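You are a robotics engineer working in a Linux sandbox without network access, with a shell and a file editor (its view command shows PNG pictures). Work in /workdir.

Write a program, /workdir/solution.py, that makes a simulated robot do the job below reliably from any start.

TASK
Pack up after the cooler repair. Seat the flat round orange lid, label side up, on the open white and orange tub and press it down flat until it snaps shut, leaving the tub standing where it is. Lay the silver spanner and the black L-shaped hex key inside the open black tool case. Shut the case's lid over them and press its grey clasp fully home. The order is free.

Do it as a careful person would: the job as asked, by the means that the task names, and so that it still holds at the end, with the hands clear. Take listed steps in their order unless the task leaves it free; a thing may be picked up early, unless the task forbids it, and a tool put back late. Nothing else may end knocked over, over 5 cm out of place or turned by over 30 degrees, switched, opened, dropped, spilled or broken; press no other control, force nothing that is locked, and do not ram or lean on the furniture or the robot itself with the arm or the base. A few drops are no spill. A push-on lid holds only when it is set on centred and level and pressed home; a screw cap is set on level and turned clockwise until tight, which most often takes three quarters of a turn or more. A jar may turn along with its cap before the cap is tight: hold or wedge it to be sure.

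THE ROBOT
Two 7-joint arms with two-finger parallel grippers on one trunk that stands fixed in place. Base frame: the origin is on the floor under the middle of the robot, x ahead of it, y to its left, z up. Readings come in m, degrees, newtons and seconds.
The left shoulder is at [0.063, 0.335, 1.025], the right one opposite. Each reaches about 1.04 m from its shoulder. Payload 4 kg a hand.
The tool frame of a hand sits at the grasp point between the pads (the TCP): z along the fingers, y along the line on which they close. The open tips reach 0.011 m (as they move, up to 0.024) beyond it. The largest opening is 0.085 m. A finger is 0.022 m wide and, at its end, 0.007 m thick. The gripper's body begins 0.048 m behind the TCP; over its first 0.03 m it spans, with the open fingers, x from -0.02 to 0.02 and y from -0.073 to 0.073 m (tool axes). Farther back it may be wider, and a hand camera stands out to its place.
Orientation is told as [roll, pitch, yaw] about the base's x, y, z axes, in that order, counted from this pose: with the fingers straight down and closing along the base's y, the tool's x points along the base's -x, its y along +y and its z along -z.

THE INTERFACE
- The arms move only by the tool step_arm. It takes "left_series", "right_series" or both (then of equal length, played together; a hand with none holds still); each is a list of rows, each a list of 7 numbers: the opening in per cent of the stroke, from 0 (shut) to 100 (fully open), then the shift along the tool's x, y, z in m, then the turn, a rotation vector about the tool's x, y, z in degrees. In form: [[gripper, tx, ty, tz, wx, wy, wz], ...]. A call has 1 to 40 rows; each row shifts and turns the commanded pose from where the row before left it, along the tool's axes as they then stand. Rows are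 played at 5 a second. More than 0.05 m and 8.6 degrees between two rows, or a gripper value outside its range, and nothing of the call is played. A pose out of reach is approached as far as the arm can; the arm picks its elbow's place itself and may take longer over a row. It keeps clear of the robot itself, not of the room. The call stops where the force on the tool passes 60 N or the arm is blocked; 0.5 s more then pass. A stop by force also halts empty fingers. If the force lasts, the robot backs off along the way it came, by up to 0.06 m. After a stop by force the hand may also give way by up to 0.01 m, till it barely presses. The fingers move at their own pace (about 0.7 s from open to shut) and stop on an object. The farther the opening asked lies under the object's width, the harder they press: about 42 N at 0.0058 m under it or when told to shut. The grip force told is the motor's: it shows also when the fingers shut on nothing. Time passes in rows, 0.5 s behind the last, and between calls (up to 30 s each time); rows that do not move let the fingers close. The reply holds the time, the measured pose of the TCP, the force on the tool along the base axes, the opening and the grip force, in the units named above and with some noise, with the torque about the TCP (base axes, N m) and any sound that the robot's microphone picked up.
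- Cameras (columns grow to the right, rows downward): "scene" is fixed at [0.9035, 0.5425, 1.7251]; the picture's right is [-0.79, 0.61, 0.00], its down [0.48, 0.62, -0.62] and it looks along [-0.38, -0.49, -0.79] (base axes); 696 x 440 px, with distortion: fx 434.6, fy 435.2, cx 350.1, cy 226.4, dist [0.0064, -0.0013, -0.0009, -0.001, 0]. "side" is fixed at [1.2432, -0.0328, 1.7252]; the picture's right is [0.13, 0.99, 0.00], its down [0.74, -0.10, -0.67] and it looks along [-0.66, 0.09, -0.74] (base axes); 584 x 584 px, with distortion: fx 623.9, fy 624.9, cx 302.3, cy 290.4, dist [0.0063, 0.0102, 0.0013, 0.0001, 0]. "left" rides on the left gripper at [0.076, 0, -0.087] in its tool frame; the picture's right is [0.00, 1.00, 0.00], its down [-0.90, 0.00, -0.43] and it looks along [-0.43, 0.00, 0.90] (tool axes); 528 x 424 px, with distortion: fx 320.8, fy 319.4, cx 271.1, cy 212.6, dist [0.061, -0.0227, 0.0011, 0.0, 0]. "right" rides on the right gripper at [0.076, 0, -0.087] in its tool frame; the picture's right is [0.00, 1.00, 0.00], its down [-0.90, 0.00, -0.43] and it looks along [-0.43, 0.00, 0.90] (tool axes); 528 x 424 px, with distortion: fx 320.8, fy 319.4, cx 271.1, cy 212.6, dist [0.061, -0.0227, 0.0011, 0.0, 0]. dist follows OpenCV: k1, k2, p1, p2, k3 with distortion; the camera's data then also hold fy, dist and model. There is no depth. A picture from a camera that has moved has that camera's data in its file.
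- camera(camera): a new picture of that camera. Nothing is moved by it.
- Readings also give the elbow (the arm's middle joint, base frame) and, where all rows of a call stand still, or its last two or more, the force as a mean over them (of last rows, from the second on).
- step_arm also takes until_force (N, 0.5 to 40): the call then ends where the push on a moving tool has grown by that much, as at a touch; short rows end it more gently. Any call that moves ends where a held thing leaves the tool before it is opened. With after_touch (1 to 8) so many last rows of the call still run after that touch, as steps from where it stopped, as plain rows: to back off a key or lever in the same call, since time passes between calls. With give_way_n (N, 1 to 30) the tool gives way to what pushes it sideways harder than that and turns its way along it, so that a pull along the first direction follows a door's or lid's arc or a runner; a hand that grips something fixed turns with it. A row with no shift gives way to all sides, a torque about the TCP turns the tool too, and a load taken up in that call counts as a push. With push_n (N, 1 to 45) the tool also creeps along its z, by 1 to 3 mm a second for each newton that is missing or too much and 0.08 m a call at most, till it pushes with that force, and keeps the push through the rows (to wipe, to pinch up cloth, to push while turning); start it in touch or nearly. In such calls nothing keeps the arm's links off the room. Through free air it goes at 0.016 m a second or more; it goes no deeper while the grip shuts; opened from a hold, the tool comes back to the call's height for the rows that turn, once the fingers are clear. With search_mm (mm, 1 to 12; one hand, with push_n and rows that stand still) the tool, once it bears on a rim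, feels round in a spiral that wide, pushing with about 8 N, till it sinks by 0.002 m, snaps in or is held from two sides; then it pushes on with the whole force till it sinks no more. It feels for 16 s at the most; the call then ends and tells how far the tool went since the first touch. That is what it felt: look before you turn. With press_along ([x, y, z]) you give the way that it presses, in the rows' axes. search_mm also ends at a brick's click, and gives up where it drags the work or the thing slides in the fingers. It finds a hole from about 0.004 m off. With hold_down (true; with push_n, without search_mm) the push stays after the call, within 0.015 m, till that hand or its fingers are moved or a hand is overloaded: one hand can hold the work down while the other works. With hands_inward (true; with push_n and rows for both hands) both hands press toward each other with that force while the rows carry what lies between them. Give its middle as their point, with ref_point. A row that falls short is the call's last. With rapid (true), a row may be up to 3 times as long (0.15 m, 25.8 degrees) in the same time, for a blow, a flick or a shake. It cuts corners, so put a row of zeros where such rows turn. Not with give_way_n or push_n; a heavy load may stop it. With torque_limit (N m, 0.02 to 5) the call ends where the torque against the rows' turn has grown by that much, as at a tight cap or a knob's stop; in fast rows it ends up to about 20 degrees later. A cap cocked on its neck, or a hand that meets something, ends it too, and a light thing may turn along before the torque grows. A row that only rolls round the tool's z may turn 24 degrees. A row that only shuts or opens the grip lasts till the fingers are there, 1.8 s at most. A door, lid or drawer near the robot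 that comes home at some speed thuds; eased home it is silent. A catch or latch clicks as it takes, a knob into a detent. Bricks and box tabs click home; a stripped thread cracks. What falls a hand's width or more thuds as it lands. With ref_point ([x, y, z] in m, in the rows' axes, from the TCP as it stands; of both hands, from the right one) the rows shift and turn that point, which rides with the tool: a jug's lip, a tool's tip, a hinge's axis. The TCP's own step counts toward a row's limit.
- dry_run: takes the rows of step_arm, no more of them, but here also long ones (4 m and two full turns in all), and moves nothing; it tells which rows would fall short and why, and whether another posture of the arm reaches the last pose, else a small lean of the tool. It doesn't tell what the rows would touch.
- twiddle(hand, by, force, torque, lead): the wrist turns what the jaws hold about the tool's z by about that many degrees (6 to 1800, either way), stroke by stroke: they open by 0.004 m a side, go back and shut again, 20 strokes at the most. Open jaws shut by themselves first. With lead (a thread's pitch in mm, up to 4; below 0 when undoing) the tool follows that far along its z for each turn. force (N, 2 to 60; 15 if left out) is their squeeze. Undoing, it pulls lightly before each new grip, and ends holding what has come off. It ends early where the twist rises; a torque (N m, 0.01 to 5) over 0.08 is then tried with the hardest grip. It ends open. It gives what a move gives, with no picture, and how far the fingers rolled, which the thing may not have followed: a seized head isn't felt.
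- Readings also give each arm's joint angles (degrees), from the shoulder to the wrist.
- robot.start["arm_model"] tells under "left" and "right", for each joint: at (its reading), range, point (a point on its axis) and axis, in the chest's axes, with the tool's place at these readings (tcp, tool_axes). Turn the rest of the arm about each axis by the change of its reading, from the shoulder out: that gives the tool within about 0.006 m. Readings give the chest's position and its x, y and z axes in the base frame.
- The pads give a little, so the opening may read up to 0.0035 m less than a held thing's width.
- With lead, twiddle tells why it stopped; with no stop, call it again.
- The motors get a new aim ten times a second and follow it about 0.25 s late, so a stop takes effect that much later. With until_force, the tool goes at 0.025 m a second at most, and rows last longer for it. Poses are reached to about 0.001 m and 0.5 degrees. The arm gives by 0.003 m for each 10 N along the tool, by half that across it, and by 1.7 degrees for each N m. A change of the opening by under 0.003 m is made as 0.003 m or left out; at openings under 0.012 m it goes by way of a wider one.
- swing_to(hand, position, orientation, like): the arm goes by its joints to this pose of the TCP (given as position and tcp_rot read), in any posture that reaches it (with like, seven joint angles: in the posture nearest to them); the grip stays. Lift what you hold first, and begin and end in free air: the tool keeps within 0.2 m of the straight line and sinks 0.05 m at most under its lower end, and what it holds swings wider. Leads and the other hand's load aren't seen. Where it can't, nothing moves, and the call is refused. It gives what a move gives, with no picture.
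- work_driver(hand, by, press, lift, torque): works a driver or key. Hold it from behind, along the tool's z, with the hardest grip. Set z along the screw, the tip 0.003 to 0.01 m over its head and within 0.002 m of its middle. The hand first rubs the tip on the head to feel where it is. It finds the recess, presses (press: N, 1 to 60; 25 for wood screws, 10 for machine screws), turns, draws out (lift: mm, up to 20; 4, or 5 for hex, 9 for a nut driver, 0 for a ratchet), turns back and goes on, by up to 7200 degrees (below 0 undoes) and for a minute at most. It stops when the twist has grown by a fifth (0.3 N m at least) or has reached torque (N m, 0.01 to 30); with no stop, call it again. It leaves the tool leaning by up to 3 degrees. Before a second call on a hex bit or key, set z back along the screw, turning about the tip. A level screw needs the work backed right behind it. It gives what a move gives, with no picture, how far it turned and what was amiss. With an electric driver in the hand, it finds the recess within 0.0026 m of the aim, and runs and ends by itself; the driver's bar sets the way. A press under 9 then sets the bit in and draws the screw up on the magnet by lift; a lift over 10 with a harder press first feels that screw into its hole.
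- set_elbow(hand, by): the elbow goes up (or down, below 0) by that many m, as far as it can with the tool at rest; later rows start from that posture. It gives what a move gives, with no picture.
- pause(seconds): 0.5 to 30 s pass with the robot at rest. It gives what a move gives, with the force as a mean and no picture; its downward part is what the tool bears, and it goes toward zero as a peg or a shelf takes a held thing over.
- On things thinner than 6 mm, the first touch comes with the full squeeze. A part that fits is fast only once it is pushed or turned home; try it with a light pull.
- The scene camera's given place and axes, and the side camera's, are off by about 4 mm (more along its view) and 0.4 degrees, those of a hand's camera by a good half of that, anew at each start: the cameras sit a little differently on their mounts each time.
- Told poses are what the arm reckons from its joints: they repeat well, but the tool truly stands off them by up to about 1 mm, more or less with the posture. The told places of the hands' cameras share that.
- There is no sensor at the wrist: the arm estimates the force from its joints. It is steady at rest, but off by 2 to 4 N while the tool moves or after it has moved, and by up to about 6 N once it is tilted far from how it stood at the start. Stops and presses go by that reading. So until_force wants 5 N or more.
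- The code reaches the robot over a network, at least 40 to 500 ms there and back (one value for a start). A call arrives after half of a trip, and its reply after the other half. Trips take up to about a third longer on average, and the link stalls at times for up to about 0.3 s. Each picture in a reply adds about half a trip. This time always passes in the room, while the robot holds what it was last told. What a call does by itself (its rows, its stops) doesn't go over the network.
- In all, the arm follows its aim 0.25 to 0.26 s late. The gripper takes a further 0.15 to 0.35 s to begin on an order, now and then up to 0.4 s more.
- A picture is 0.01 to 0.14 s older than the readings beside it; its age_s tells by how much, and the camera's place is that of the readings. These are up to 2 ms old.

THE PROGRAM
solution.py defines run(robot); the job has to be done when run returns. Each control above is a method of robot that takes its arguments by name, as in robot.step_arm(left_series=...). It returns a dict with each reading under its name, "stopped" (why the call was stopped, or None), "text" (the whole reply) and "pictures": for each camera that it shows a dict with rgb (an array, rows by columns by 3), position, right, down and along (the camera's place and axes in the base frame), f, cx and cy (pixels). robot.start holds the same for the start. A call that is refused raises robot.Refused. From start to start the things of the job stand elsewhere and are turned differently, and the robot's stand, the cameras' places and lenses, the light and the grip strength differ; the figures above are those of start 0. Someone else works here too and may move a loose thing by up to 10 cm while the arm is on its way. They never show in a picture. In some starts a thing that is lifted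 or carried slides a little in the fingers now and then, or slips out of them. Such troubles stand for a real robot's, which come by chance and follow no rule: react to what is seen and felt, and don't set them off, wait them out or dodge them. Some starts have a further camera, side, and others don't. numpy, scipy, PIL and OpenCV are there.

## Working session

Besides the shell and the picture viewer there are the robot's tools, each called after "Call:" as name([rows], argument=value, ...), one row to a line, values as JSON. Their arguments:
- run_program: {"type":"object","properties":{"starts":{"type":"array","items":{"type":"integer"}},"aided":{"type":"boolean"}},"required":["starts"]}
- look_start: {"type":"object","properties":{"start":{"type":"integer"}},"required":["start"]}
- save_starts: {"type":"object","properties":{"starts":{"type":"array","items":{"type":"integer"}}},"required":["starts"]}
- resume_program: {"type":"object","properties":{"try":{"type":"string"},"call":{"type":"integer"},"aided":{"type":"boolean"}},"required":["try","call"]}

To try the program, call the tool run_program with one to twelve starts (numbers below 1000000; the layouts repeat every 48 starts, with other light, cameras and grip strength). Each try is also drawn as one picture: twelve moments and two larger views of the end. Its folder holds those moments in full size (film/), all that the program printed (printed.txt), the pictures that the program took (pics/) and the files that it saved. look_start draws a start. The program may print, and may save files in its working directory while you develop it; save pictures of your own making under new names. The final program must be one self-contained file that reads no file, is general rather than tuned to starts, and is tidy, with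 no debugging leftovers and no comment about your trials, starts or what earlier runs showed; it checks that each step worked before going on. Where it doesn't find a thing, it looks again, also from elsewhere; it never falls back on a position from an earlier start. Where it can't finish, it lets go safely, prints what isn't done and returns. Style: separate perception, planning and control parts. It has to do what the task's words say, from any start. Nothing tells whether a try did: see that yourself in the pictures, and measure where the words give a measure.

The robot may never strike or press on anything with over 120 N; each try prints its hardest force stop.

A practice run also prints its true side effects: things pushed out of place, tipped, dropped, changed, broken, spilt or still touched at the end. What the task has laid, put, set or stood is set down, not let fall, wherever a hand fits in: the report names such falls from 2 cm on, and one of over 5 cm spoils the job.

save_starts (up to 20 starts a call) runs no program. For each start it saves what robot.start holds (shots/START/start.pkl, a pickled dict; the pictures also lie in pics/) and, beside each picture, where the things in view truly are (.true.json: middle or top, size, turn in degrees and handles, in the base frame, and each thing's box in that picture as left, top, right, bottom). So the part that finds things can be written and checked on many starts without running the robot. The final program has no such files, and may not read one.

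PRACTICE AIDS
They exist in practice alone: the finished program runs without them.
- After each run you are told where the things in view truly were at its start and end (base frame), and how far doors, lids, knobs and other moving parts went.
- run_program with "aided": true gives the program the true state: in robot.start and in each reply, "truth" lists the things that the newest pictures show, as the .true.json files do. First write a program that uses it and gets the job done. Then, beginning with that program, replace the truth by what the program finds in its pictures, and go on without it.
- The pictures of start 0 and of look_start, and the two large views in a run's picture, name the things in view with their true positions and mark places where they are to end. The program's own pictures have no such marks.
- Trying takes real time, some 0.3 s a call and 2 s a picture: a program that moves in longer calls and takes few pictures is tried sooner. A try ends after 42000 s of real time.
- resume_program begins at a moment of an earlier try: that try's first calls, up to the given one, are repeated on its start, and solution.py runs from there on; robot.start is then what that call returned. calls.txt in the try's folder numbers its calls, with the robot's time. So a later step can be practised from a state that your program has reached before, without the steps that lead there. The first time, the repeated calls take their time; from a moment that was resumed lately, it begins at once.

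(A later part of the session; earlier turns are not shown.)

```bash
cd /workdir && cat src/p3*.py | sed -n 380,830p
```

```text
    """(cost, axes) for shut fingers that come down on a point: upright and unturned costs least."""
    outward = yaw_of(point - planner.arms[hand].shoulder)
    for lean in leans:
        for swivel, spin in itertools.product(swivels if lean else (0,), (0, -60, 60, -110, 110)):
            R = tool_axes(leaning(lean, outward + swivel), heading(outward + swivel)) @ yawed(spin)
            yield lean / 50 + abs(swivel) / 400 + abs(spin) / 300, R


def stroke_options(planner, points, touches, hands=HANDS):
    """Shut finger tips come down on the first point and go on through the others."""
    for hand in hands:
        for cost, R in fingertip_axes(planner, hand, points[0], (0, 12, 22, 31, 38), (0, -30, 30)):
            poses = [tip_on(point, R) for point in points]
            yield Option(cost, hand, [backed_off(poses[0], 0.12), *poses, shifted(poses[-1], 0.03 * UP),
                                      backed_off(poses[-1], 0.1)], touches=touches)


# ---------------------------------------------------------------- ways to stow a tool

CARRY_HEIGHT = 0.048    # just over the case's wall: a tool that slips does not fall far
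OVER_LID = 0.265


def tool_opening(kind):
    return kind.grip_width + 0.019


def tool_grip_pose(tool, lean, side):
    R = tool_axes(leaning(lean, tool.yaw), side * tool.axes[:, 0])
    return tip_on(tool.origin + UP * tool.level, R, tool.kind.grip_width)


def lifted_tool(tool, grip):
    return shifted(grip, (CARRY_HEIGHT - tool.level) * UP)


def tool_grip_options(tool):
    """A flat tool is held by the whole ends of upright fingers, or by their corners: not in between."""
    touches = ("bench", "case") if tool.level else ("bench",)
    for hand, lean, side in itertools.product(HANDS, (0, -22, 22, -28, 28, -35, 35), (1, -1)):
        grip = tool_grip_pose(tool, lean, side)
        yield Option(abs(lean) / 40, hand, [backed_off(grip, 0.11), grip, lifted_tool(tool, grip)],
                     tool_opening(tool.kind), touches, lean=lean, side=side)


def tool_load(tool, grip):
    """Balls for the held tool, in the hand's axes."""
    centres = (tool.outline() + UP * (tool.level + 0.003) - grip.p) @ grip.R
    return np.column_stack([centres, np.full(len(centres), 0.011)])


def carrying_ways(case, a, b):
    """Corner points of ways between two poses: straight, or else round an end of the case's lid, or over it."""
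    def rises(R):
        """Straight up, or back along the fingers."""
        return [(OVER_LID - CARRY_HEIGHT) * way / way[2] for way in (UP, R[:, 2])]

    yield [a.p, b.p]
    if case.lid().distance(np.linspace(a.p, b.p, 12)).min() < 0.15:
        hinge, height = Case.HINGE[0], a.p[2] - BENCH
        faces = [np.sign((pose.p - case.origin) @ case.axes[:, 0] - hinge) for pose in (a, b)]
        for side, gap in itertools.product((1, -1), (0.06, 0.09, 0.125)):
            corners = [case.at(hinge + 0.6 * gap * face, side * (Case.HALF[1] + gap), height) for face in faces]
            yield [a.p, *corners, b.p]
        starts = [a.p] + [case.at(hinge - 0.12, y, height) for y in (-0.06, 0.06)]
        for start, up, down in itertools.product(starts, rises(a.R), rises(b.R)):
            yield [a.p, start, start + up, b.p + down, b.p]


def fall_risk(bench, corners):
    """What a slip on this way would cost: a thing that falls far may bounce off the bench."""
    points = np.linspace(corners[:-1], corners[1:], 8)
    heights = points[..., 2] - BENCH
    near_edge = np.clip(1 - bench.depth(points) / (0.04 + 0.5 * heights), 0, 1.5)
    return (0.5 + 5 * heights + 30 * near_edge ** 2).mean(0) @ np.linalg.norm(np.diff(corners, axis=0), axis=1)


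def turning_along(corners, R, angle):
    """Poses at these points that turn evenly about the vertical, from R on by the angle."""
    lengths = np.cumsum(np.linalg.norm(np.diff(corners, axis=0, prepend=corners[:1]), axis=1) + 1e-6)
    return [Pose(p, yawed(angle * length / lengths[-1]) @ R) for p, length in zip(corners, lengths)]


def tool_place_options(planner, scene, hand, tool, grip, places, level, costs_of):
    """Ways to carry the lifted tool to one of the places, whose level is given, and to lay it flat there."""
    arm, other_arm = planner.arms[hand], planner.other_arm(hand)
    now = arm.forward(planner.postures[hand])[0]
    lifted = shifted(now, (lifted_tool(tool, grip).p[2] - now.p[2]) * UP)
    drawn_in = shifted(lifted, 0.07 * heading(yaw_of(arm.shoulder - now.p)))
    holding = dict(opening=tool_opening(tool.kind), touches=("bench", "case", "case handle", "clasp"),
                   load=tool_load(tool, grip), begun=True)
    for spin in range(0, 360, 15):
        R = yawed(spin) @ grip.R
        angle = wrapped(yaw_of(R[:, 1]) - yaw_of(now.R[:, 1]))
        poses = [Pose(p, R) for p in places + yawed(spin) @ (grip.p - tool.origin) + (level - tool.level) * UP]
        stretch = arm.stretch(poses)
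        outlines = places[:, None] + (tool.outline() - tool.origin) @ yawed(spin).T
        costs = costs_of(outlines, tool.yaw + spin) + 15 * np.maximum(stretch - 0.68, 0) + abs(angle) / 400
        likely = [i for i in np.argsort(costs) if np.isfinite(costs[i]) and stretch[i] < planner.LONGEST - 0.01][:60]
        if not likely:
            continue
        rooms = planner.hand_gaps(Option(0, hand, [], **holding), [poses[i] for i in likely], other_arm).min(0)
        for cost, i in sorted(zip(costs[likely] + planner.crowding(rooms), likely))[:min(2, sum(rooms > 0))]:
            over = shifted(poses[i], (CARRY_HEIGHT - level) * UP)
            for start in (lifted, drawn_in):
                for corners in carrying_ways(scene.case, start, over):
                    way = [now, *turning_along(np.array(corners), yawed(-angle) @ R, angle)]
                    yield Option(costs[i] + fall_risk(scene.bench, np.array([now.p, *corners])), hand,
                                 [*way, poses[i], over, backed_off(over, 0.08)], laid=tool.put(places[i], spin),
                                 **holding)


def room_between(outlines, tools):
    """How far each outline is from the nearest of these tools."""
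    taken = np.vstack([tool.outline() for tool in tools] + [np.zeros(3)])
    return np.linalg.norm(outlines[:, :, None] - taken, axis=-1).min((1, 2))


def room_on_bench(outlines, scene, kind):
    """How far each outline of this kind of tool is from the bench's edge and from all that is on the bench."""
    rooms = [block.distance(outlines).min(1) for block in scene.standing() + scene.clutter]
    others = [other for other in scene.tools.values() if other.kind is not kind]
    return np.min([*rooms, room_between(outlines, others), scene.bench.depth(outlines).min(1)], axis=0)


def stowing_options(planner, scene, hand, tool, grip):
    """Places on the case's floor, clear of its walls and of the tool that lies there."""
    case, stowed = scene.case, scene.stowed.values()
    spots = np.array(list(itertools.product(np.linspace(-0.06, 0.06, 9), np.linspace(-0.09, 0.09, 13), [0])))
    places = case.at(spots)

    def costs_of(outlines, _):
        to_walls, to_tools = case.room_inside(outlines), room_between(outlines, stowed)
        costs = (30 * np.maximum(0.04 - to_walls, 0) + 20 * np.maximum(0.055 - to_tools, 0) + 2 * (to_tools < 0.032)
                 + 6 * np.maximum(0.02 - spots[:, 0], 0) + 4 * np.maximum(0.16 - scene.bench.depth(places), 0)
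                 + (0 if stowed else 4 * np.maximum(0.045 - np.abs(spots[:, 1]), 0)))
        return np.where(to_walls < 0.018, np.inf, costs)

    return tool_place_options(planner, scene, hand, tool, grip, places, Case.FLOOR, costs_of)


def relay_options(planner, scene, hand, tool, grip):
    """Free places on the bench from which the hand nearer to the case can take the tool."""
    shoulder = min((arm.shoulder for arm in planner.arms.values()), key=lambda p: level_gap(p, scene.case.origin))
    places = work_area(0.0, 0.03).reshape(-1, 3)
    places = places[np.linalg.norm((places - shoulder)[:, :2], axis=1) < 0.66]
    away = (places - shoulder)[:, :2]

    def costs_of(outlines, yaw):
        room = room_on_bench(outlines, scene, tool.kind)
        costs = (20 * np.maximum(0.06 - room, 0) + 5 * np.maximum(np.linalg.norm(away, axis=1) - 0.52, 0)
                 + np.abs(wrapped(yaw - yaw_of(away.T), 180)) / 90)
        return np.where(room < 0.03, np.inf, costs)

    return tool_place_options(planner, scene, hand, tool, grip, places, 0.0, costs_of)


def plan_tool_transfer(planner, scene, tool, placing):
    """A grip on the tool with which it can also be laid down in one of placing's ways."""
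    def places(option, planner):
        return placing(planner, scene, option.hand, tool, option.poses[1])

    def reaches_places(option):
        return planner.within_reach(option) and next(places(option, planner), None) is not None

    found = []
    for grip in itertools.islice(planner.plans(filter(reaches_places, tool_grip_options(tool))), 16):
        if found and (grip.cost + 0.9 > min(found)[0] or len(found) > 3 and min(found)[0] < 4):
            break
        later = planner.supposing(grip.hand, grip.postures[-1])
        place = later.best(places(grip, later))
        if place:
            found.append((grip.cost + place.cost, len(found), grip))
    return min(found)[2] if found else None


RAKE_OPENING = 0.04


def raking_options(planner, scene, tool):
    """The open finger tips come down behind the tool and draw it sideways toward the arm."""
    for hand, far, lean in itertools.product(HANDS, (0.09, 0.06, 0.035), (20, 30, 40, 48)):
        outward = tool.axes[:, 1] * np.sign(tool.axes[:, 1] @ (tool.origin - planner.arms[hand].shoulder))
        if room_on_bench(tool.outline()[None] - far * outward, scene, tool.kind) > 0.025:
            R = tool_axes(leaning(lean, yaw_of(outward)), outward)
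            behind = tool.kind.grip_width / 2 + 0.012
            down, drawn = (tip_on(tool.origin + x * outward + 0.001 * UP, R, RAKE_OPENING) for x in (behind, -far))
            above = shifted(down, 0.02 * UP)
            off = shifted(drawn, 0.012 * outward + 0.015 * UP)
            yield Option(lean / 50 + 15 * (0.09 - far), hand,
                         [backed_off(above, 0.1), above, down, drawn, off, backed_off(off, 0.1)],
                         RAKE_OPENING, ("bench",))


def freeing_options(planner, scene, tool):
    """A finger tip bears on the tool near one end, and draws it to where it has room and is in reach."""
    def room(outlines):
        return scene.case.room_inside(outlines) if tool.level else room_on_bench(outlines, scene, tool.kind)

    shifts = np.vstack([far * heading(np.arange(0, 360, 20)) for far in np.arange(0.03, 0.18, 0.02)])
    start, *rooms = (room(tool.outline() + part * shifts[:, None]) for part in (0, 0.33, 0.66, 1))
    reach = np.min([np.linalg.norm((tool.origin + shifts - arm.shoulder)[:, :2], axis=1)
                    for arm in planner.arms.values()], axis=0)
    costs = 40 * np.maximum(0.045 - rooms[-1], 0) + 4 * np.linalg.norm(shifts, axis=1) + 10 * np.maximum(reach - 0.6, 0)
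    costs[(rooms[-1] < 0.012) | (np.min(rooms, axis=0) < np.minimum(start, 0.015) - 0.002)] = np.inf
    for point in tool.near_ends():
        to_walls = scene.case.room_inside(point[None]) if tool.level else 1.0
        for i in np.argsort(costs)[:min(5, np.isfinite(costs).sum())] if to_walls > 0.016 else ():
            for option in stroke_options(planner, [point, point + shifts[i]], ("bench", "case")[:1 + (tool.level > 0)]):
                option.cost += costs[i] + 30 * max(0.04 - room(point[None, None])[0], 0)
                yield option


# ---------------------------------------------------------------- ways to shut the case

STRADDLE_OPENING = 0.046


def straddle_poses(case, side, z, radius, flip):
    """The open fingers take the lid's side edge between them, lower it and draw out from under it."""
    outward = side * case.axes[:, 1]
    nearly_shut = np.degrees((0.003 + 0.014 / np.hypot(z[0], z[1])) / radius)
    openings = np.linspace(np.mean(Case.STAYS_OPEN), nearly_shut, 11)
    poses = []
    for opening, play, depth in zip(openings, [0.017, 0.008] + [0] * 9, [0.028] + [0.02] * 10):
        along, _, over = case.lid_axes(opening).T
        edge = case.at(Case.HINGE) + radius * along + Case.HALF[1] * outward - 0.002 * over
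        y = unit(np.cross(z, along))
        y *= np.sign(y @ over)
        tcp = edge + (STRADDLE_OPENING / 2 - play) * y + (depth - tip_reach(STRADDLE_OPENING)) * z
        poses.append(Pose(tcp, np.column_stack([np.cross(flip * y, z), flip * y, z])))
    sliding_off = shifted(poses[-1], 0.026 * outward)
    return [backed_off(poses[0], 0.09), *poses, sliding_off, backed_off(sliding_off, 0.08)], openings


def lowering_options(case):
    body = hand_balls(STRADDLE_OPENING)[FINGER_BALLS:]
    for side, lean, swivel, radius, flip in itertools.product(
            (1, -1), (42, 52, 62), (0, -18, 18, -35, 35), (0.17, 0.13, 0.1), (1, -1)):
        z = leaning(lean, case.yaw - side * 90 + swivel)
        poses, openings = straddle_poses(case, side, z, radius, flip)
        balls = carried(body, poses[1:-2])
        room = min((case.lid(opening).distance(b[:, :3]) - b[:, 3]).min() for opening, b in zip(openings, balls))
        if room > 0.004:
            for hand in HANDS:
                yield Option(abs(lean - 55) / 40 + (swivel / 40) ** 2 + 8 * (0.17 - radius), hand, poses,
                             STRADDLE_OPENING, ("case", "case handle"), ("case lid", "case lid laid back"))


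PINCH_OPENING = 0.043


def clasp_pose(case, R, out, up):
    """The pose in which the finger tips' edge toward the case is this far out and up from the clasp's pivot."""
    ahead = case.axes[:, 0]
    side = np.sign(R[:, 0] @ ahead) * FINGER_HALF_WIDTH * R[:, 0]
    return Pose(case.at(Case.CLASP) + out * ahead + up * UP + side - tip_reach(0.02) * R[:, 2], R)


def clasp_axes(case, lean, side):
    return tool_axes(leaning(lean, case.yaw), side * case.axes[:, 0])


def clasp_lift(case, lean, side):
    """The fingers come down beside the open flap, pinch it, and raise it along its arc."""
    R, slope = clasp_axes(case, lean, side), np.tan(np.radians(max(lean, 0)))
    out = max(0.0195 + 0.007 * slope, 0.007 + 0.03 * slope)
    up = 2 * FINGER_HALF_WIDTH * sin(max(-lean, 0)) - 0.008     # the tips' lower edge just clears the bench
    arc = [clasp_pose(case, R, out - 0.025 * (1 - cos(t)), up + 0.025 * sin(t)) for t in range(0, 51, 10)]
    return [shifted(arc[0], 0.035 * UP), *arc]


def clasp_push(case, lean, side):
    """Where the shut fingers stand before the raised flap, too low to ride over it."""
    return clasp_pose(case, clasp_axes(case, lean, side), 0.04, 0.013)


def clasp_options(case):
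    for hand, lean, side in itertools.product(HANDS, (0, -12, -24, 10, 18, 24, 29), (1, -1)):
        lift, push = clasp_lift(case, lean, side), clasp_push(case, lean, side)
        hover = backed_off(lift[1], 0.1)
        poses = [hover, *lift, shifted(push, 0.006 * case.axes[:, 0]), shifted(push, -0.024 * case.axes[:, 0])]
        slant = abs(lean - side * 21)   # of the camera's sight of the flap
        cost = (max(lean, 0) / 22) ** 2 + abs(lean) / 60 + 0.4 * (lean < 0) + (slant / 60) ** 2
        yield Option(cost, hand, poses, PINCH_OPENING, ("bench", "clasp"), ("case", "case lid"), lean=lean, side=side)


def holding_poses(case, back, R):
    touch = tip_on(case.at(-back, 0, Case.TOP), R)
    return [backed_off(touch, 0.1), shifted(touch, 0.015 * UP), touch]


def holding_options(planner, hand, case):
    """The other hand's finger tips hold the shut lid down, in line with the clasp."""
    for back in (0.01, 0.04, 0.06):
        point = case.at(-back, 0, Case.TOP)
        for cost, R in fingertip_axes(planner, hand, point, (0, 20, 33, 45, 54), (0, -30, 30, -60, 60)):
            yield Option(0.6 * cost + 5 * back, hand, holding_poses(case, back, R),
                         touches=("case", "case lid"), back=back)


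def plan_clasping(planner, case):
    """A way for one hand at the clasp that leaves the other room to hold the case."""
    found = []
    for pinch in itertools.islice(planner.plans(clasp_options(case)), 5):
        if found and pinch.cost + 0.8 > min(found)[0]:
            break
        hold = plan_holding(planner, pinch, case)
        if hold:
            found.append((pinch.cost + hold.cost, len(found), pinch))
    return min(found)[2] if found else None


def plan_holding(planner, pinch, case):
    later = planner.supposing(pinch.hand, pinch.postures[0]).reserving(pinch)
    return later.best(holding_options(planner, other_hand(pinch.hand), case))


DRAG_OPENING = 0.06


def case_drag_options(planner, case, shift):
    """Both finger tips, wide apart, bear on the shut case and slide it without turning it."""
    top = case.at(0, 0, Case.TOP)
    for hand, lean, swivel in itertools.product(HANDS, (0, 20, 32, 42, 50), (0, -30, 30)):
        outward = yaw_of(top - planner.arms[hand].shoulder) + swivel
        down = tip_on(top, tool_axes(leaning(lean, outward), heading(outward)), DRAG_OPENING)
        there = shifted(down, shift)
        yield Option(lean / 50 + abs(swivel) / 200, hand,
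                     [backed_off(down, 0.11), shifted(down, 0.015 * UP), down, there, shifted(there, 0.03 * UP),
                      backed_off(there, 0.11)], DRAG_OPENING, ("case", "case lid"))


def plan_case_shift(planner, scene):
    """The least shift of the case that brings its clasp within easy reach; None if there is none."""
    case, others = scene.case, scene.standing(but=("case", "clasp")) + scene.clutter
    inward = yaw_of(on_bench(0.2, 0) - case.origin)

    def room(shift):
        points = case.at(np.mgrid[-0.1:0.135:0.029, -0.165:0.135:0.029, :1].reshape(3, -1).T) + shift
        return min(*(block.distance(points).min() for block in others), scene.bench.depth(points).min() + 0.03)

    found, least_room = [], min(0.015, room(np.zeros(3)) - 0.002)
    for far, swivel in [(0, 0), *itertools.product((0.04, 0.08, 0.12, 0.16), (0, -40, 40))]:
        shift = far * heading(inward + swivel)
        if found and min(found)[0] < 2.6 + 6 * far:
            break
        if min(room(part * shift) for part in (0.33, 0.66, 1)) > least_room:
            there = Case(*(case.origin + shift)[:2], case.yaw, 0)
            pinch = plan_clasping(planner.with_blocks(there.blocks()), there)
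            if pinch:
                found.append((pinch.cost + 6 * far + (far > 0), tuple(shift)))
    return np.array(min(found)[1]) if found else None


# ---------------------------------------------------------------- ways to put the lid on the tub

OVER_EDGE = 0.028   # the lid's middle stays this far inside the bench's edge
LID_BITE, LID_OPENING = 0.012, 0.038


def lid_grip_pose(bench, lid, yaw, roll):
    """Level fingers, one over the other, on the rim that juts over the bench's edge."""
    z = heading(bench.yaw + yaw)
    tips = lid - (LID_RADIUS - LID_BITE) * heading(bench.yaw + np.clip(yaw, -27, 27))
    tips[2] = BENCH + 0.0058
    return Pose(tips - tip_reach(LID_HEIGHT) * z, np.column_stack([np.cross(roll * UP, z), roll * UP, z]))


def lid_grip_options(bench, lid):
    inward = bench.axes[:, 0]
    for hand, yaw, roll in itertools.product(HANDS, (0, *range(15, 76, 10), *range(-15, -76, -10)), (1, -1)):
        grip = lid_grip_pose(bench, lid, yaw, roll)
        lifted = [shifted(grip, up * UP + far * inward) for up, far in ((0.024, 0), (0.06, 0.02), (0.095, 0.05))]
        yield Option((max(abs(yaw) - 35, 0) / 25) ** 2, hand, [backed_off(grip, 0.05), grip, *lifted],
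                     LID_OPENING, ("bench",), ("lid",))


def lid_load(in_hand):
    """Balls for the lid, whose top's middle is at in_hand in the tool's axes."""
    angles = np.arange(0, 360, 30)
    centres = in_hand * (1, 0, 1) + 0.051 * np.column_stack([cos(angles), 0 * angles, sin(angles)])
    return np.column_stack([centres, np.full(len(centres), 0.009)])


def lid_place_poses(tub, in_hand, R):
    """The lid is laid on the rim as near the middle as the lower finger lets it, then pushed on."""
    z, tip = R[:, 2], tip_reach(LID_HEIGHT)
    aside = max(abs(in_hand[0]) - FINGER_HALF_WIDTH, 0)
    short = np.sqrt((TUB_RADIUS + 0.005) ** 2 - aside ** 2) - (in_hand[2] - tip)
    laid = Pose(tub - short * z - R @ (in_hand * (1, 0, 1)) + (LID_HEIGHT / 2 + 0.0007) * UP, R)
    pushed = Pose(tub - (LID_RADIUS - 0.002 + tip_reach(0)) * z + 0.003 * UP, R)
    before = shifted(pushed, -(short + 0.018) * z - 0.006 * UP)     # the tipped lid's near edge rises as it goes
    above = shifted(laid, 0.025 * UP)
    return [shifted(above, 0.045 * UP - 0.125 * z), above, laid, backed_off(laid, 0.035), before, pushed,
            shifted(before, 0.04 * UP - 0.05 * z)]


def lid_place_options(hand, tub, in_hand, R):
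    for spin in range(-180, 180, 12):
        yield Option(abs(spin) / 200, hand, lid_place_poses(tub, in_hand, yawed(spin) @ R), LID_OPENING,
                     ("tub",), load=lid_load(in_hand))


def plan_watching(planner, placing, tub, avoid=()):
    """A place for the other hand's camera that sees the tub and the lid that is brought to it."""
    watcher = other_hand(placing.hand)
    options = viewing_options(planner.supposing(placing.hand, placing.postures[0]), tub, [watcher], avoid)
    return planner.reserving(placing).best(options)


def plan_lid_grip(planner, bench, lid, tub):
    """A grip on the jutting lid from which it can be taken to the tub."""
    found = []
    for grip in itertools.islice(planner.plans(lid_grip_options(bench, lid)), 6):
        if found and grip.cost + 0.5 > min(found)[0]:
            break
        pose, later = grip.poses[1], planner.supposing(grip.hand, grip.postures[-1]).with_blocks({"lid": None})
        place = later.best(lid_place_options(grip.hand, tub, (lid - pose.p) @ pose.R, pose.R))
        if place:
            found.append((grip.cost + place.cost + (place.route is not None), len(found), grip))
    if not found:
        return None
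    total, _, grip = min(found)
    grip.cost = total
    return grip


def plan_lid_slide(planner, scene):
    """The place on the bench's edge to which the lid can be slid, and from which it can be taken."""
    bench, lid = scene.bench, scene.lid
    in_the_way = scene.standing(but=("lid",)) + scene.clutter
    nearest = lid - (bench.depth(lid) - OVER_EDGE) * bench.axes[:, 0]
    found = []
    for aside in (0, 0.04, -0.04, 0.08, -0.08, 0.13, -0.13, 0.18, -0.18):
        goal = nearest + aside * bench.axes[:, 1]
        if found and min(found)[0] < 1.6 + 4 * abs(aside):
            break
        rooms = np.min([block.distance(np.linspace(lid, goal, 12)) for block in in_the_way], axis=0)
        if bench.holds(goal + 0.07 * bench.axes[:, 1]) and rooms.min() > min(LID_RADIUS + 0.004, rooms[0] - 0.002):
            grip = plan_lid_grip(planner, bench, goal, scene.tub)
            if grip:
                found.append((grip.cost + 4 * abs(aside), tuple(goal)))
    return np.array(min(found)[1]) if found else None
```

```bash
cd /workdir && cat src/p4*.py | sed -n 1,400p
```

```text
# ================================================================ control

class Setback(Exception):
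    """A step did not go as planned. It may be tried again after a new look."""


class Unseen(Setback):
    """A thing that is needed is not in the pictures."""


def planned(plan, purpose):
    if plan is None:
        raise Setback(f"no way to {purpose}")
    return plan


def seen(thing, name):
    if thing is None:
        raise Unseen(f"the {name} is not seen")
    return thing


class Body:
    """The robot's arms, grippers and cameras, with the last readings and each hand's aim."""
    FAST, BRISK, SLOW, CREEPING = 0.035, 0.018, 0.008, 0.003    # metres a row

    def __init__(self, robot):
        self.robot, self.readings, self.sounds = robot, robot.start, []
        self.arms = {hand: Arm(robot.start, hand) for hand in HANDS}
        self.aims = {hand: self.pose(hand) for hand in HANDS}
        self.openings = dict.fromkeys(HANDS, STROKE)
        self.fixed_cameras = [name for name in robot.start["pictures"] if name not in HANDS]
        self.mounts = defaultdict(lambda: Mount(np.zeros(3), 0.55))     # as told, until a picture shows better
        for camera, picture in robot.start["pictures"].items():
            self.learn_mount(camera, picture)

    def pose(self, hand):
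        turned = Rotation.from_euler("xyz", self.readings[hand + "_tcp_rot"], degrees=True)
        return Pose(np.array(self.readings[hand + "_position"]), turned.as_matrix() @ FINGERS_DOWN)

    def posture(self, hand):
        return np.radians(self.readings[hand + "_joint angles"])

    def width(self, hand):
        return self.readings[hand + "_grip_width"]

    def force(self, hand):
        return np.array(self.readings[hand + "_wrist_force"])

    def is_at(self, hand, goal, slack=0.004):
        pose = self.pose(hand)
        return np.linalg.norm(goal.p - pose.p) < slack and np.linalg.norm(turn_between(pose.R, goal.R)) < 500 * slack

    def learn_mount(self, camera, picture):
        if camera in HANDS and self.width(camera) > STROKE - 0.001 and self.mounts[camera].quality < 0.75:
            self.mounts[camera] = max(self.mounts[camera], find_mount(picture), key=lambda mount: mount.quality)

    def view(self, camera):
        picture = self.call("camera", camera=camera)["pictures"][camera]
        self.learn_mount(camera, picture)
        balls = [carried(hand_balls(self.width(hand)), [self.pose(hand)])[0] for hand in HANDS]
        balls += [self.arms[hand].link_balls(self.posture(hand)) for hand in HANDS]
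        return View(picture, np.vstack(balls), self.mounts[camera].shift)

    def call(self, control, **arguments):
        try:
            return getattr(self.robot, control)(**arguments)
        except self.robot.Refused as refusal:
            raise Setback(f"{control} was refused: {refusal}") from None

    def note(self, reply):
        self.readings = reply
        self.sounds += re.findall(r"heard: (\w+)", reply["text"])

    def series(self, hand, way):
        """Rows that lead through these poses with the hand's present opening."""
        grip = 100 * self.openings[hand] / STROKE
        return [[float(x) for x in (grip, *(b.p - a.p) @ a.R, *turn_between(a.R, b.R))] for a, b in zip(way, way[1:])]

    def play(self, hand, way, **how):
        """Plays the way's rows, and tells whether they ran to their end."""
        rows = self.series(hand, way)
        for first in range(0, len(rows), 40):
            self.note(self.call("step_arm", **{hand + "_series": rows[first:first + 40]}, **how))
            if self.readings["stopped"]:
                self.aims[hand] = self.pose(hand)
                return False
        self.aims[hand] = way[-1]
        return True

    def can_follow(self, hand, poses):
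        """Asks the robot whether the arm reaches all along this way from where it stands."""
        rows = self.series(hand, traced([self.aims[hand], *poses], 0.15, 30))
        return "fall short" not in self.call("dry_run", **{hand + "_series": rows[:40]})["text"]

    def follow(self, hand, poses, pace, **how):
        """Goes through the poses, and tells whether nothing stopped the hand."""
        return self.play(hand, traced([self.aims[hand], *poses], pace, min(8.0, 300 * pace)), **how)

    def move(self, hand, poses, pace=FAST):
        """A move through free air, which has to arrive."""
        for slack in (0.002, 0.005):
            if not self.follow(hand, poses, pace):
                raise Setback(f"the {hand} hand was stopped: {self.readings['stopped']}")
            if self.is_at(hand, poses[-1], slack):
                return
            self.aims[hand], poses, pace = self.pose(hand), poses[-1:], self.SLOW
        raise Setback(f"the {hand} hand fell short")

    def feel(self, hand, goal, force=6):
        """Goes gently toward the goal, and tells whether it touched something on the way."""
        return not self.follow(hand, [goal], self.CREEPING, until_force=force)

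    def press(self, hand, direction, force, rows=6, **how):
        """Presses on the spot, and tells whether the arm could keep the force up."""
        along = (direction @ self.pose(hand).R).tolist()
        kept = self.play(hand, [self.aims[hand]] * (rows + 1), push_n=force, press_along=along, **how)
        self.aims[hand] = self.pose(hand)
        return kept

    def ease_off(self, hand, shift):
        """Leaves a thing that the hand has pressed on, without sliding along it."""
        self.follow(hand, [shifted(self.aims[hand], shift)], self.SLOW)
        self.aims[hand] = self.pose(hand)

    def grip(self, hand, opening):
        if opening != self.openings[hand]:
            self.openings[hand] = opening
            self.play(hand, [self.aims[hand]] * 3)

    def swing(self, hand, goal, like):
        orientation = Rotation.from_matrix(goal.R @ FINGERS_DOWN).as_euler("xyz", degrees=True)
        self.note(self.call("swing_to", hand=hand, position=goal.p.tolist(), orientation=orientation.tolist(),
                            like=np.degrees(like).tolist()))
        if self.readings["stopped"]:
            self.aims[hand] = self.pose(hand)
            raise Setback(f"the {hand} arm was stopped: {self.readings['stopped']}")
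        self.aims[hand] = goal

    def travel(self, plan):
        """Goes to the plan's first pose by the plan's route."""
        hand, goal = plan.hand, plan.poses[0]
        if plan.load is None:
            self.grip(hand, STROKE)
        if plan.route is None:
            self.move(hand, [goal], self.FAST if plan.load is None else self.BRISK)
        else:
            for q in plan.route[:-1]:
                self.swing(hand, self.arms[hand].forward(q)[0], q)
            self.swing(hand, goal, plan.route[-1])


class Station:
    """The robot at the bench: it looks, keeps the scene up to date, and takes its hands to places."""
    VIEWPOINTS = ([("left", 0.44, 0.0)],
                  [("left", 0.58, 0.15), ("left", 0.36, 0.55), ("right", 0.58, -0.15), ("right", 0.4, -0.62)])

    def __init__(self, robot):
        self.body, self.scene = Body(robot), Scene()
        self.at_work = {}   # for each hand, the plan to whose start it went last
        self.failed = []    # plans that ended in a setback; others are preferred
        self.searched = []  # places from which a tool was sought in vain
        self.overviews = []     # the fixed cameras' last pictures of the case

    def planner(self):
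        return Planner(self.body.arms, self.scene, {hand: self.body.posture(hand) for hand in HANDS}, self.failed)

    def go(self, plan):
        """Takes the hand to the plan's start, in a posture from which it can carry the plan out."""
        body, hand = self.body, plan.hand
        self.at_work.pop(hand, None)
        if plan.route is None and not body.can_follow(hand, plan.poses):
            planner = self.planner()
            planner.find_route(plan, planner.other_arm(hand))
        try:
            planned(plan if plan.route or body.can_follow(hand, plan.poses[:1]) else None, f"turn the {hand} arm")
            body.travel(plan)
        except Setback:
            self.failed.append(plan)
            raise
        if len(plan.poses) > 1:
            self.at_work[hand] = plan
        return plan

    def go_by(self, options, purpose):
        return self.go(planned(self.planner().best(options), purpose))

    def park(self, *hands):
        for hand in hands or sorted(HANDS, key=lambda hand: (-self.body.pose(hand).p[2].round(2), hand == "left")):
            options = parking_options(hand)
            if not self.body.is_at(hand, options[0].poses[0], 0.01):
                self.go_by(options, f"draw the {hand} arm back")

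    def withdraw(self):
        """After a setback: the hands let go and leave by the way they came."""
        body = self.body
        for hand, plan in list(self.at_work.items()):
            self.failed.append(plan)
            with contextlib.suppress(Setback):
                if not body.is_at(hand, plan.poses[0], 0.02):
                    if body.width(hand) > body.openings[hand] + 0.002:
                        body.grip(hand, min(body.width(hand) + 0.015, STROKE))
                    body.ease_off(hand, -0.035 * body.pose(hand).R[:, 2])
                    body.move(hand, plan.poses[:1], body.BRISK)
        self.at_work.clear()

    @contextlib.contextmanager
    def forgiving(self, is_done):
        """A setback that comes when the step's aim is met only makes the hands withdraw."""
        try:
            yield
        except Setback:
            if not is_done():
                raise
            self.withdraw()

    def glance(self):
        """Looks over the bench from where the hands are parked."""
        self.park()
        self.take_in([self.body.view(hand) for hand in HANDS])

    def survey(self, thorough=False):
        """Looks over the bench from more places."""
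        body, scene = self.body, self.scene
        self.park()
        views = [body.view(hand) for hand in HANDS]
        for hand, x, y in self.VIEWPOINTS[0] + self.VIEWPOINTS[1] * thorough:
            self.park(other_hand(hand))
            plan = self.planner().best([Option(0, hand, [survey_pose(y, x)], STROKE)])
            if plan:
                views.append(body.view(self.go(plan).hand))
        self.park()
        if thorough:
            views += [body.view(camera) for camera in body.fixed_cameras]
        scene.bench = seen(scene.bench or find_bench(views), "bench")
        scene.cooler = scene.cooler or find_cooler(views, scene.bench)
        self.take_in(views)
        scene.clutter = find_clutter(views, scene.bench, scene.standing())

    def take_in(self, views):
        scene = self.scene
        others = scene.standing(but=("case", "clasp", "tub", "lid"))
        case = find_case(views, scene.bench, others, scene.case) or find_case(views, scene.bench, others)
        if case:
            scene.move_case(case)
        scene.case_in_sight = case is not None
        scene.lid = find_lid(views, scene)
        if not scene.lid_is_on_tub():
            scene.tub = find_tub(views, scene)
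        elif scene.tub is None or level_gap(scene.tub, scene.lid) > 0.03:
            scene.tub = on_bench(*scene.lid[:2], TUB_HEIGHT)
        known = scene.standing()
        scene.clutter = [block for block in scene.clutter if all(thing.distance(block.centre) > 0.02 for thing in known)]
        tools = [find_tool(views, kind, scene) for kind in TOOLS if kind not in scene.stowed]
        scene.tools = {tool.kind: tool for tool in tools if tool}

    def case(self):
        return seen(self.scene.case if self.scene.case_in_sight else None, "case")

    def check_case(self, hand):
        """Measures the case anew with this hand's camera, and tells how far off it was."""
        scene, before = self.scene, self.scene.case
        case = find_case([self.body.view(hand)], scene.bench, scene.standing(but=("case", "clasp")), before, True)
        if case is None:
            raise Setback("the case is not seen from close by")
        scene.move_case(case)
        return case.moved_from(before)

    def confirm_case(self, hand):
        """The last look before the hand goes to the case."""
        if self.check_case(hand) > 0.02:
            raise Setback("the case is not where it was")
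        self.scene.case_handled = True

    def case_has_left(self):
        """Whether the fixed cameras show that the case has left its place since they were last asked."""
        before, self.overviews = self.overviews, [self.body.view(camera) for camera in self.body.fixed_cameras]
        return any(has_left(*pair, self.scene.case.shell()) for pair in zip(before, self.overviews))

    def track_case(self, free_hand):
        """Keeps track of the case while the other hand is at work, and tells whether it has moved."""
        if not self.case_has_left():
            return False
        self.go_by(viewing_options(self.planner(), self.scene.case.origin, [free_hand]), "look at the case")
        try:
            return self.check_case(free_hand) > 0.012
        finally:
            self.park(free_hand)

    def look_for(self, kind):
        """The tool, sought from a new side where it was last held, and in the case."""
        place = self.scene.last_held.get(kind, self.case().at(0.02, 0, 0))
        plan = self.go_by(viewing_options(self.planner(), place, avoid=self.searched), f"look for the {kind.name}")
        view = self.body.view(plan.hand)
        self.park(plan.hand)
        tool = find_stray_tool(view, kind, self.scene, place)
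        if tool is None:
            self.searched.append(view.eye)
        return tool


# ---------------------------------------------------------------- the tools

def holds(body, hand, width):
    return max(width - 0.004, 0.003) < body.width(hand) < width + 0.004


def pick_tool(station, tool, plan):
    """Takes the tool up, and gives it as it lay and the pose in which it was gripped."""
    body, hand, kind = station.body, station.go(plan).hand, tool.kind
    found = find_tool([body.view(hand)], kind, station.scene, tool.origin, in_case=tool.level > 0)
    if found and kind is SPANNER:
        found = found.put(found.origin, tool.yaw + wrapped(found.yaw - tool.yaw, 180) - found.yaw)
    if found is None or found.moved_from(tool) > 0.02:
        raise Setback(f"the {kind.name} is not where it was")
    grip = tool_grip_pose(found, plan.lean, plan.side)
    body.grip(hand, plan.opening)
    body.move(hand, [backed_off(grip, 0.02)], body.BRISK)
    if body.feel(hand, grip, 8) and not body.is_at(hand, grip, 0.002):
        raise Setback(f"the fingers met something over the {kind.name}")
    body.follow(hand, [shifted(grip, -0.004 * UP)], body.CREEPING)     # or the fingers ride up as they shut
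    body.grip(hand, 0)
    if holds(body, hand, kind.grip_width):
        body.move(hand, [lifted_tool(found, grip)], body.SLOW)
    if not holds(body, hand, kind.grip_width):
        raise Setback(f"the {kind.name} is not in the fingers")
    del station.at_work[hand]
    return found, grip


def carry_tool(station, hand, tool, grip, placing):
    """Takes the lifted tool to over its place, and on to a new one if the case is moved meanwhile."""
    body = station.body
    station.track_case(other_hand(hand))
    for _ in range(3):
        planner = station.planner()
        plans = itertools.islice(planner.plans(placing(planner, station.scene, hand, tool, grip)), 8)
        plan = next((plan for plan in plans if body.can_follow(hand, plan.poses[1:])), None)
        body.move(hand, planned(plan, f"lay the {tool.kind.name} down").poses[1:-3])
        if not station.track_case(other_hand(hand)):
            return plan
    raise Setback("the case does not stay put")


def lay_tool(body, plan, kind):
    hand, (*_, down, over, away) = plan.hand, plan.poses
    body.move(hand, [shifted(down, 0.02 * UP)], body.BRISK)
    if not holds(body, hand, kind.grip_width):
        raise Setback(f"the {kind.name} has slipped out")
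    if body.feel(hand, down, 8) and not body.is_at(hand, down, 0.012):
        body.move(hand, [over], body.BRISK)
        raise Setback(f"the {kind.name} met something on its way down")
    body.grip(hand, plan.opening)
    body.move(hand, [over, away], body.BRISK)
    return plan.laid


def transfer_tool(station, tool, plan, placing):
    """Picks the tool up and lays it down by one of placing's options; if that fails, on the bench."""
    body, hand, kind = station.body, plan.hand, tool.kind
    tool, grip = pick_tool(station, tool, plan)
    try:
        return lay_tool(body, carry_tool(station, hand, tool, grip, placing), kind)
    except Setback:
        if holds(body, hand, kind.grip_width):
            lay_tool(body, carry_tool(station, hand, tool, grip, relay_options), kind)
        raise
    finally:
        station.scene.last_held[kind] = on_bench(*body.pose(hand).p[:2])


def rake_tool(station, tool, plan):
    body, hand, (_, above, down, drawn, *away) = station.body, station.go(plan).hand, plan.poses
    found = find_tool([body.view(hand)], tool.kind, station.scene, tool.origin)
    if found is None or level_gap(found.origin, tool.origin) > 0.008:
        raise Setback(f"the {tool.kind.name} is not where it was")
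    body.grip(hand, plan.opening)
    body.move(hand, [above], body.BRISK)
    body.feel(hand, down)
    body.follow(hand, [drawn], body.SLOW, until_force=12)
    body.move(hand, away, body.BRISK)


def free_tool(station, tool, plan):
    """Draws the tool away from what hems it in, with a finger tip."""
    body, hand, (_, down, drawn, *away) = station.body, station.go(plan).hand, plan.poses
    body.grip(hand, 0)
    come_down_on(body, hand, shifted(down, 0.006 * UP), tool.kind.name, 0.009)
    station.scene.case_handled = True
    station.scene.last_held[tool.kind] = tool.origin + drawn.p - down.p
    body.follow(hand, [shifted(body.aims[hand], drawn.p - down.p)], 0.006, push_n=12,
                press_along=(-UP @ down.R).tolist())
    body.aims[hand] = body.pose(hand)
    body.move(hand, away, body.BRISK)


def check_stowed(station, hand, laid):
    """Looks at the tool that has just been laid in the case."""
```

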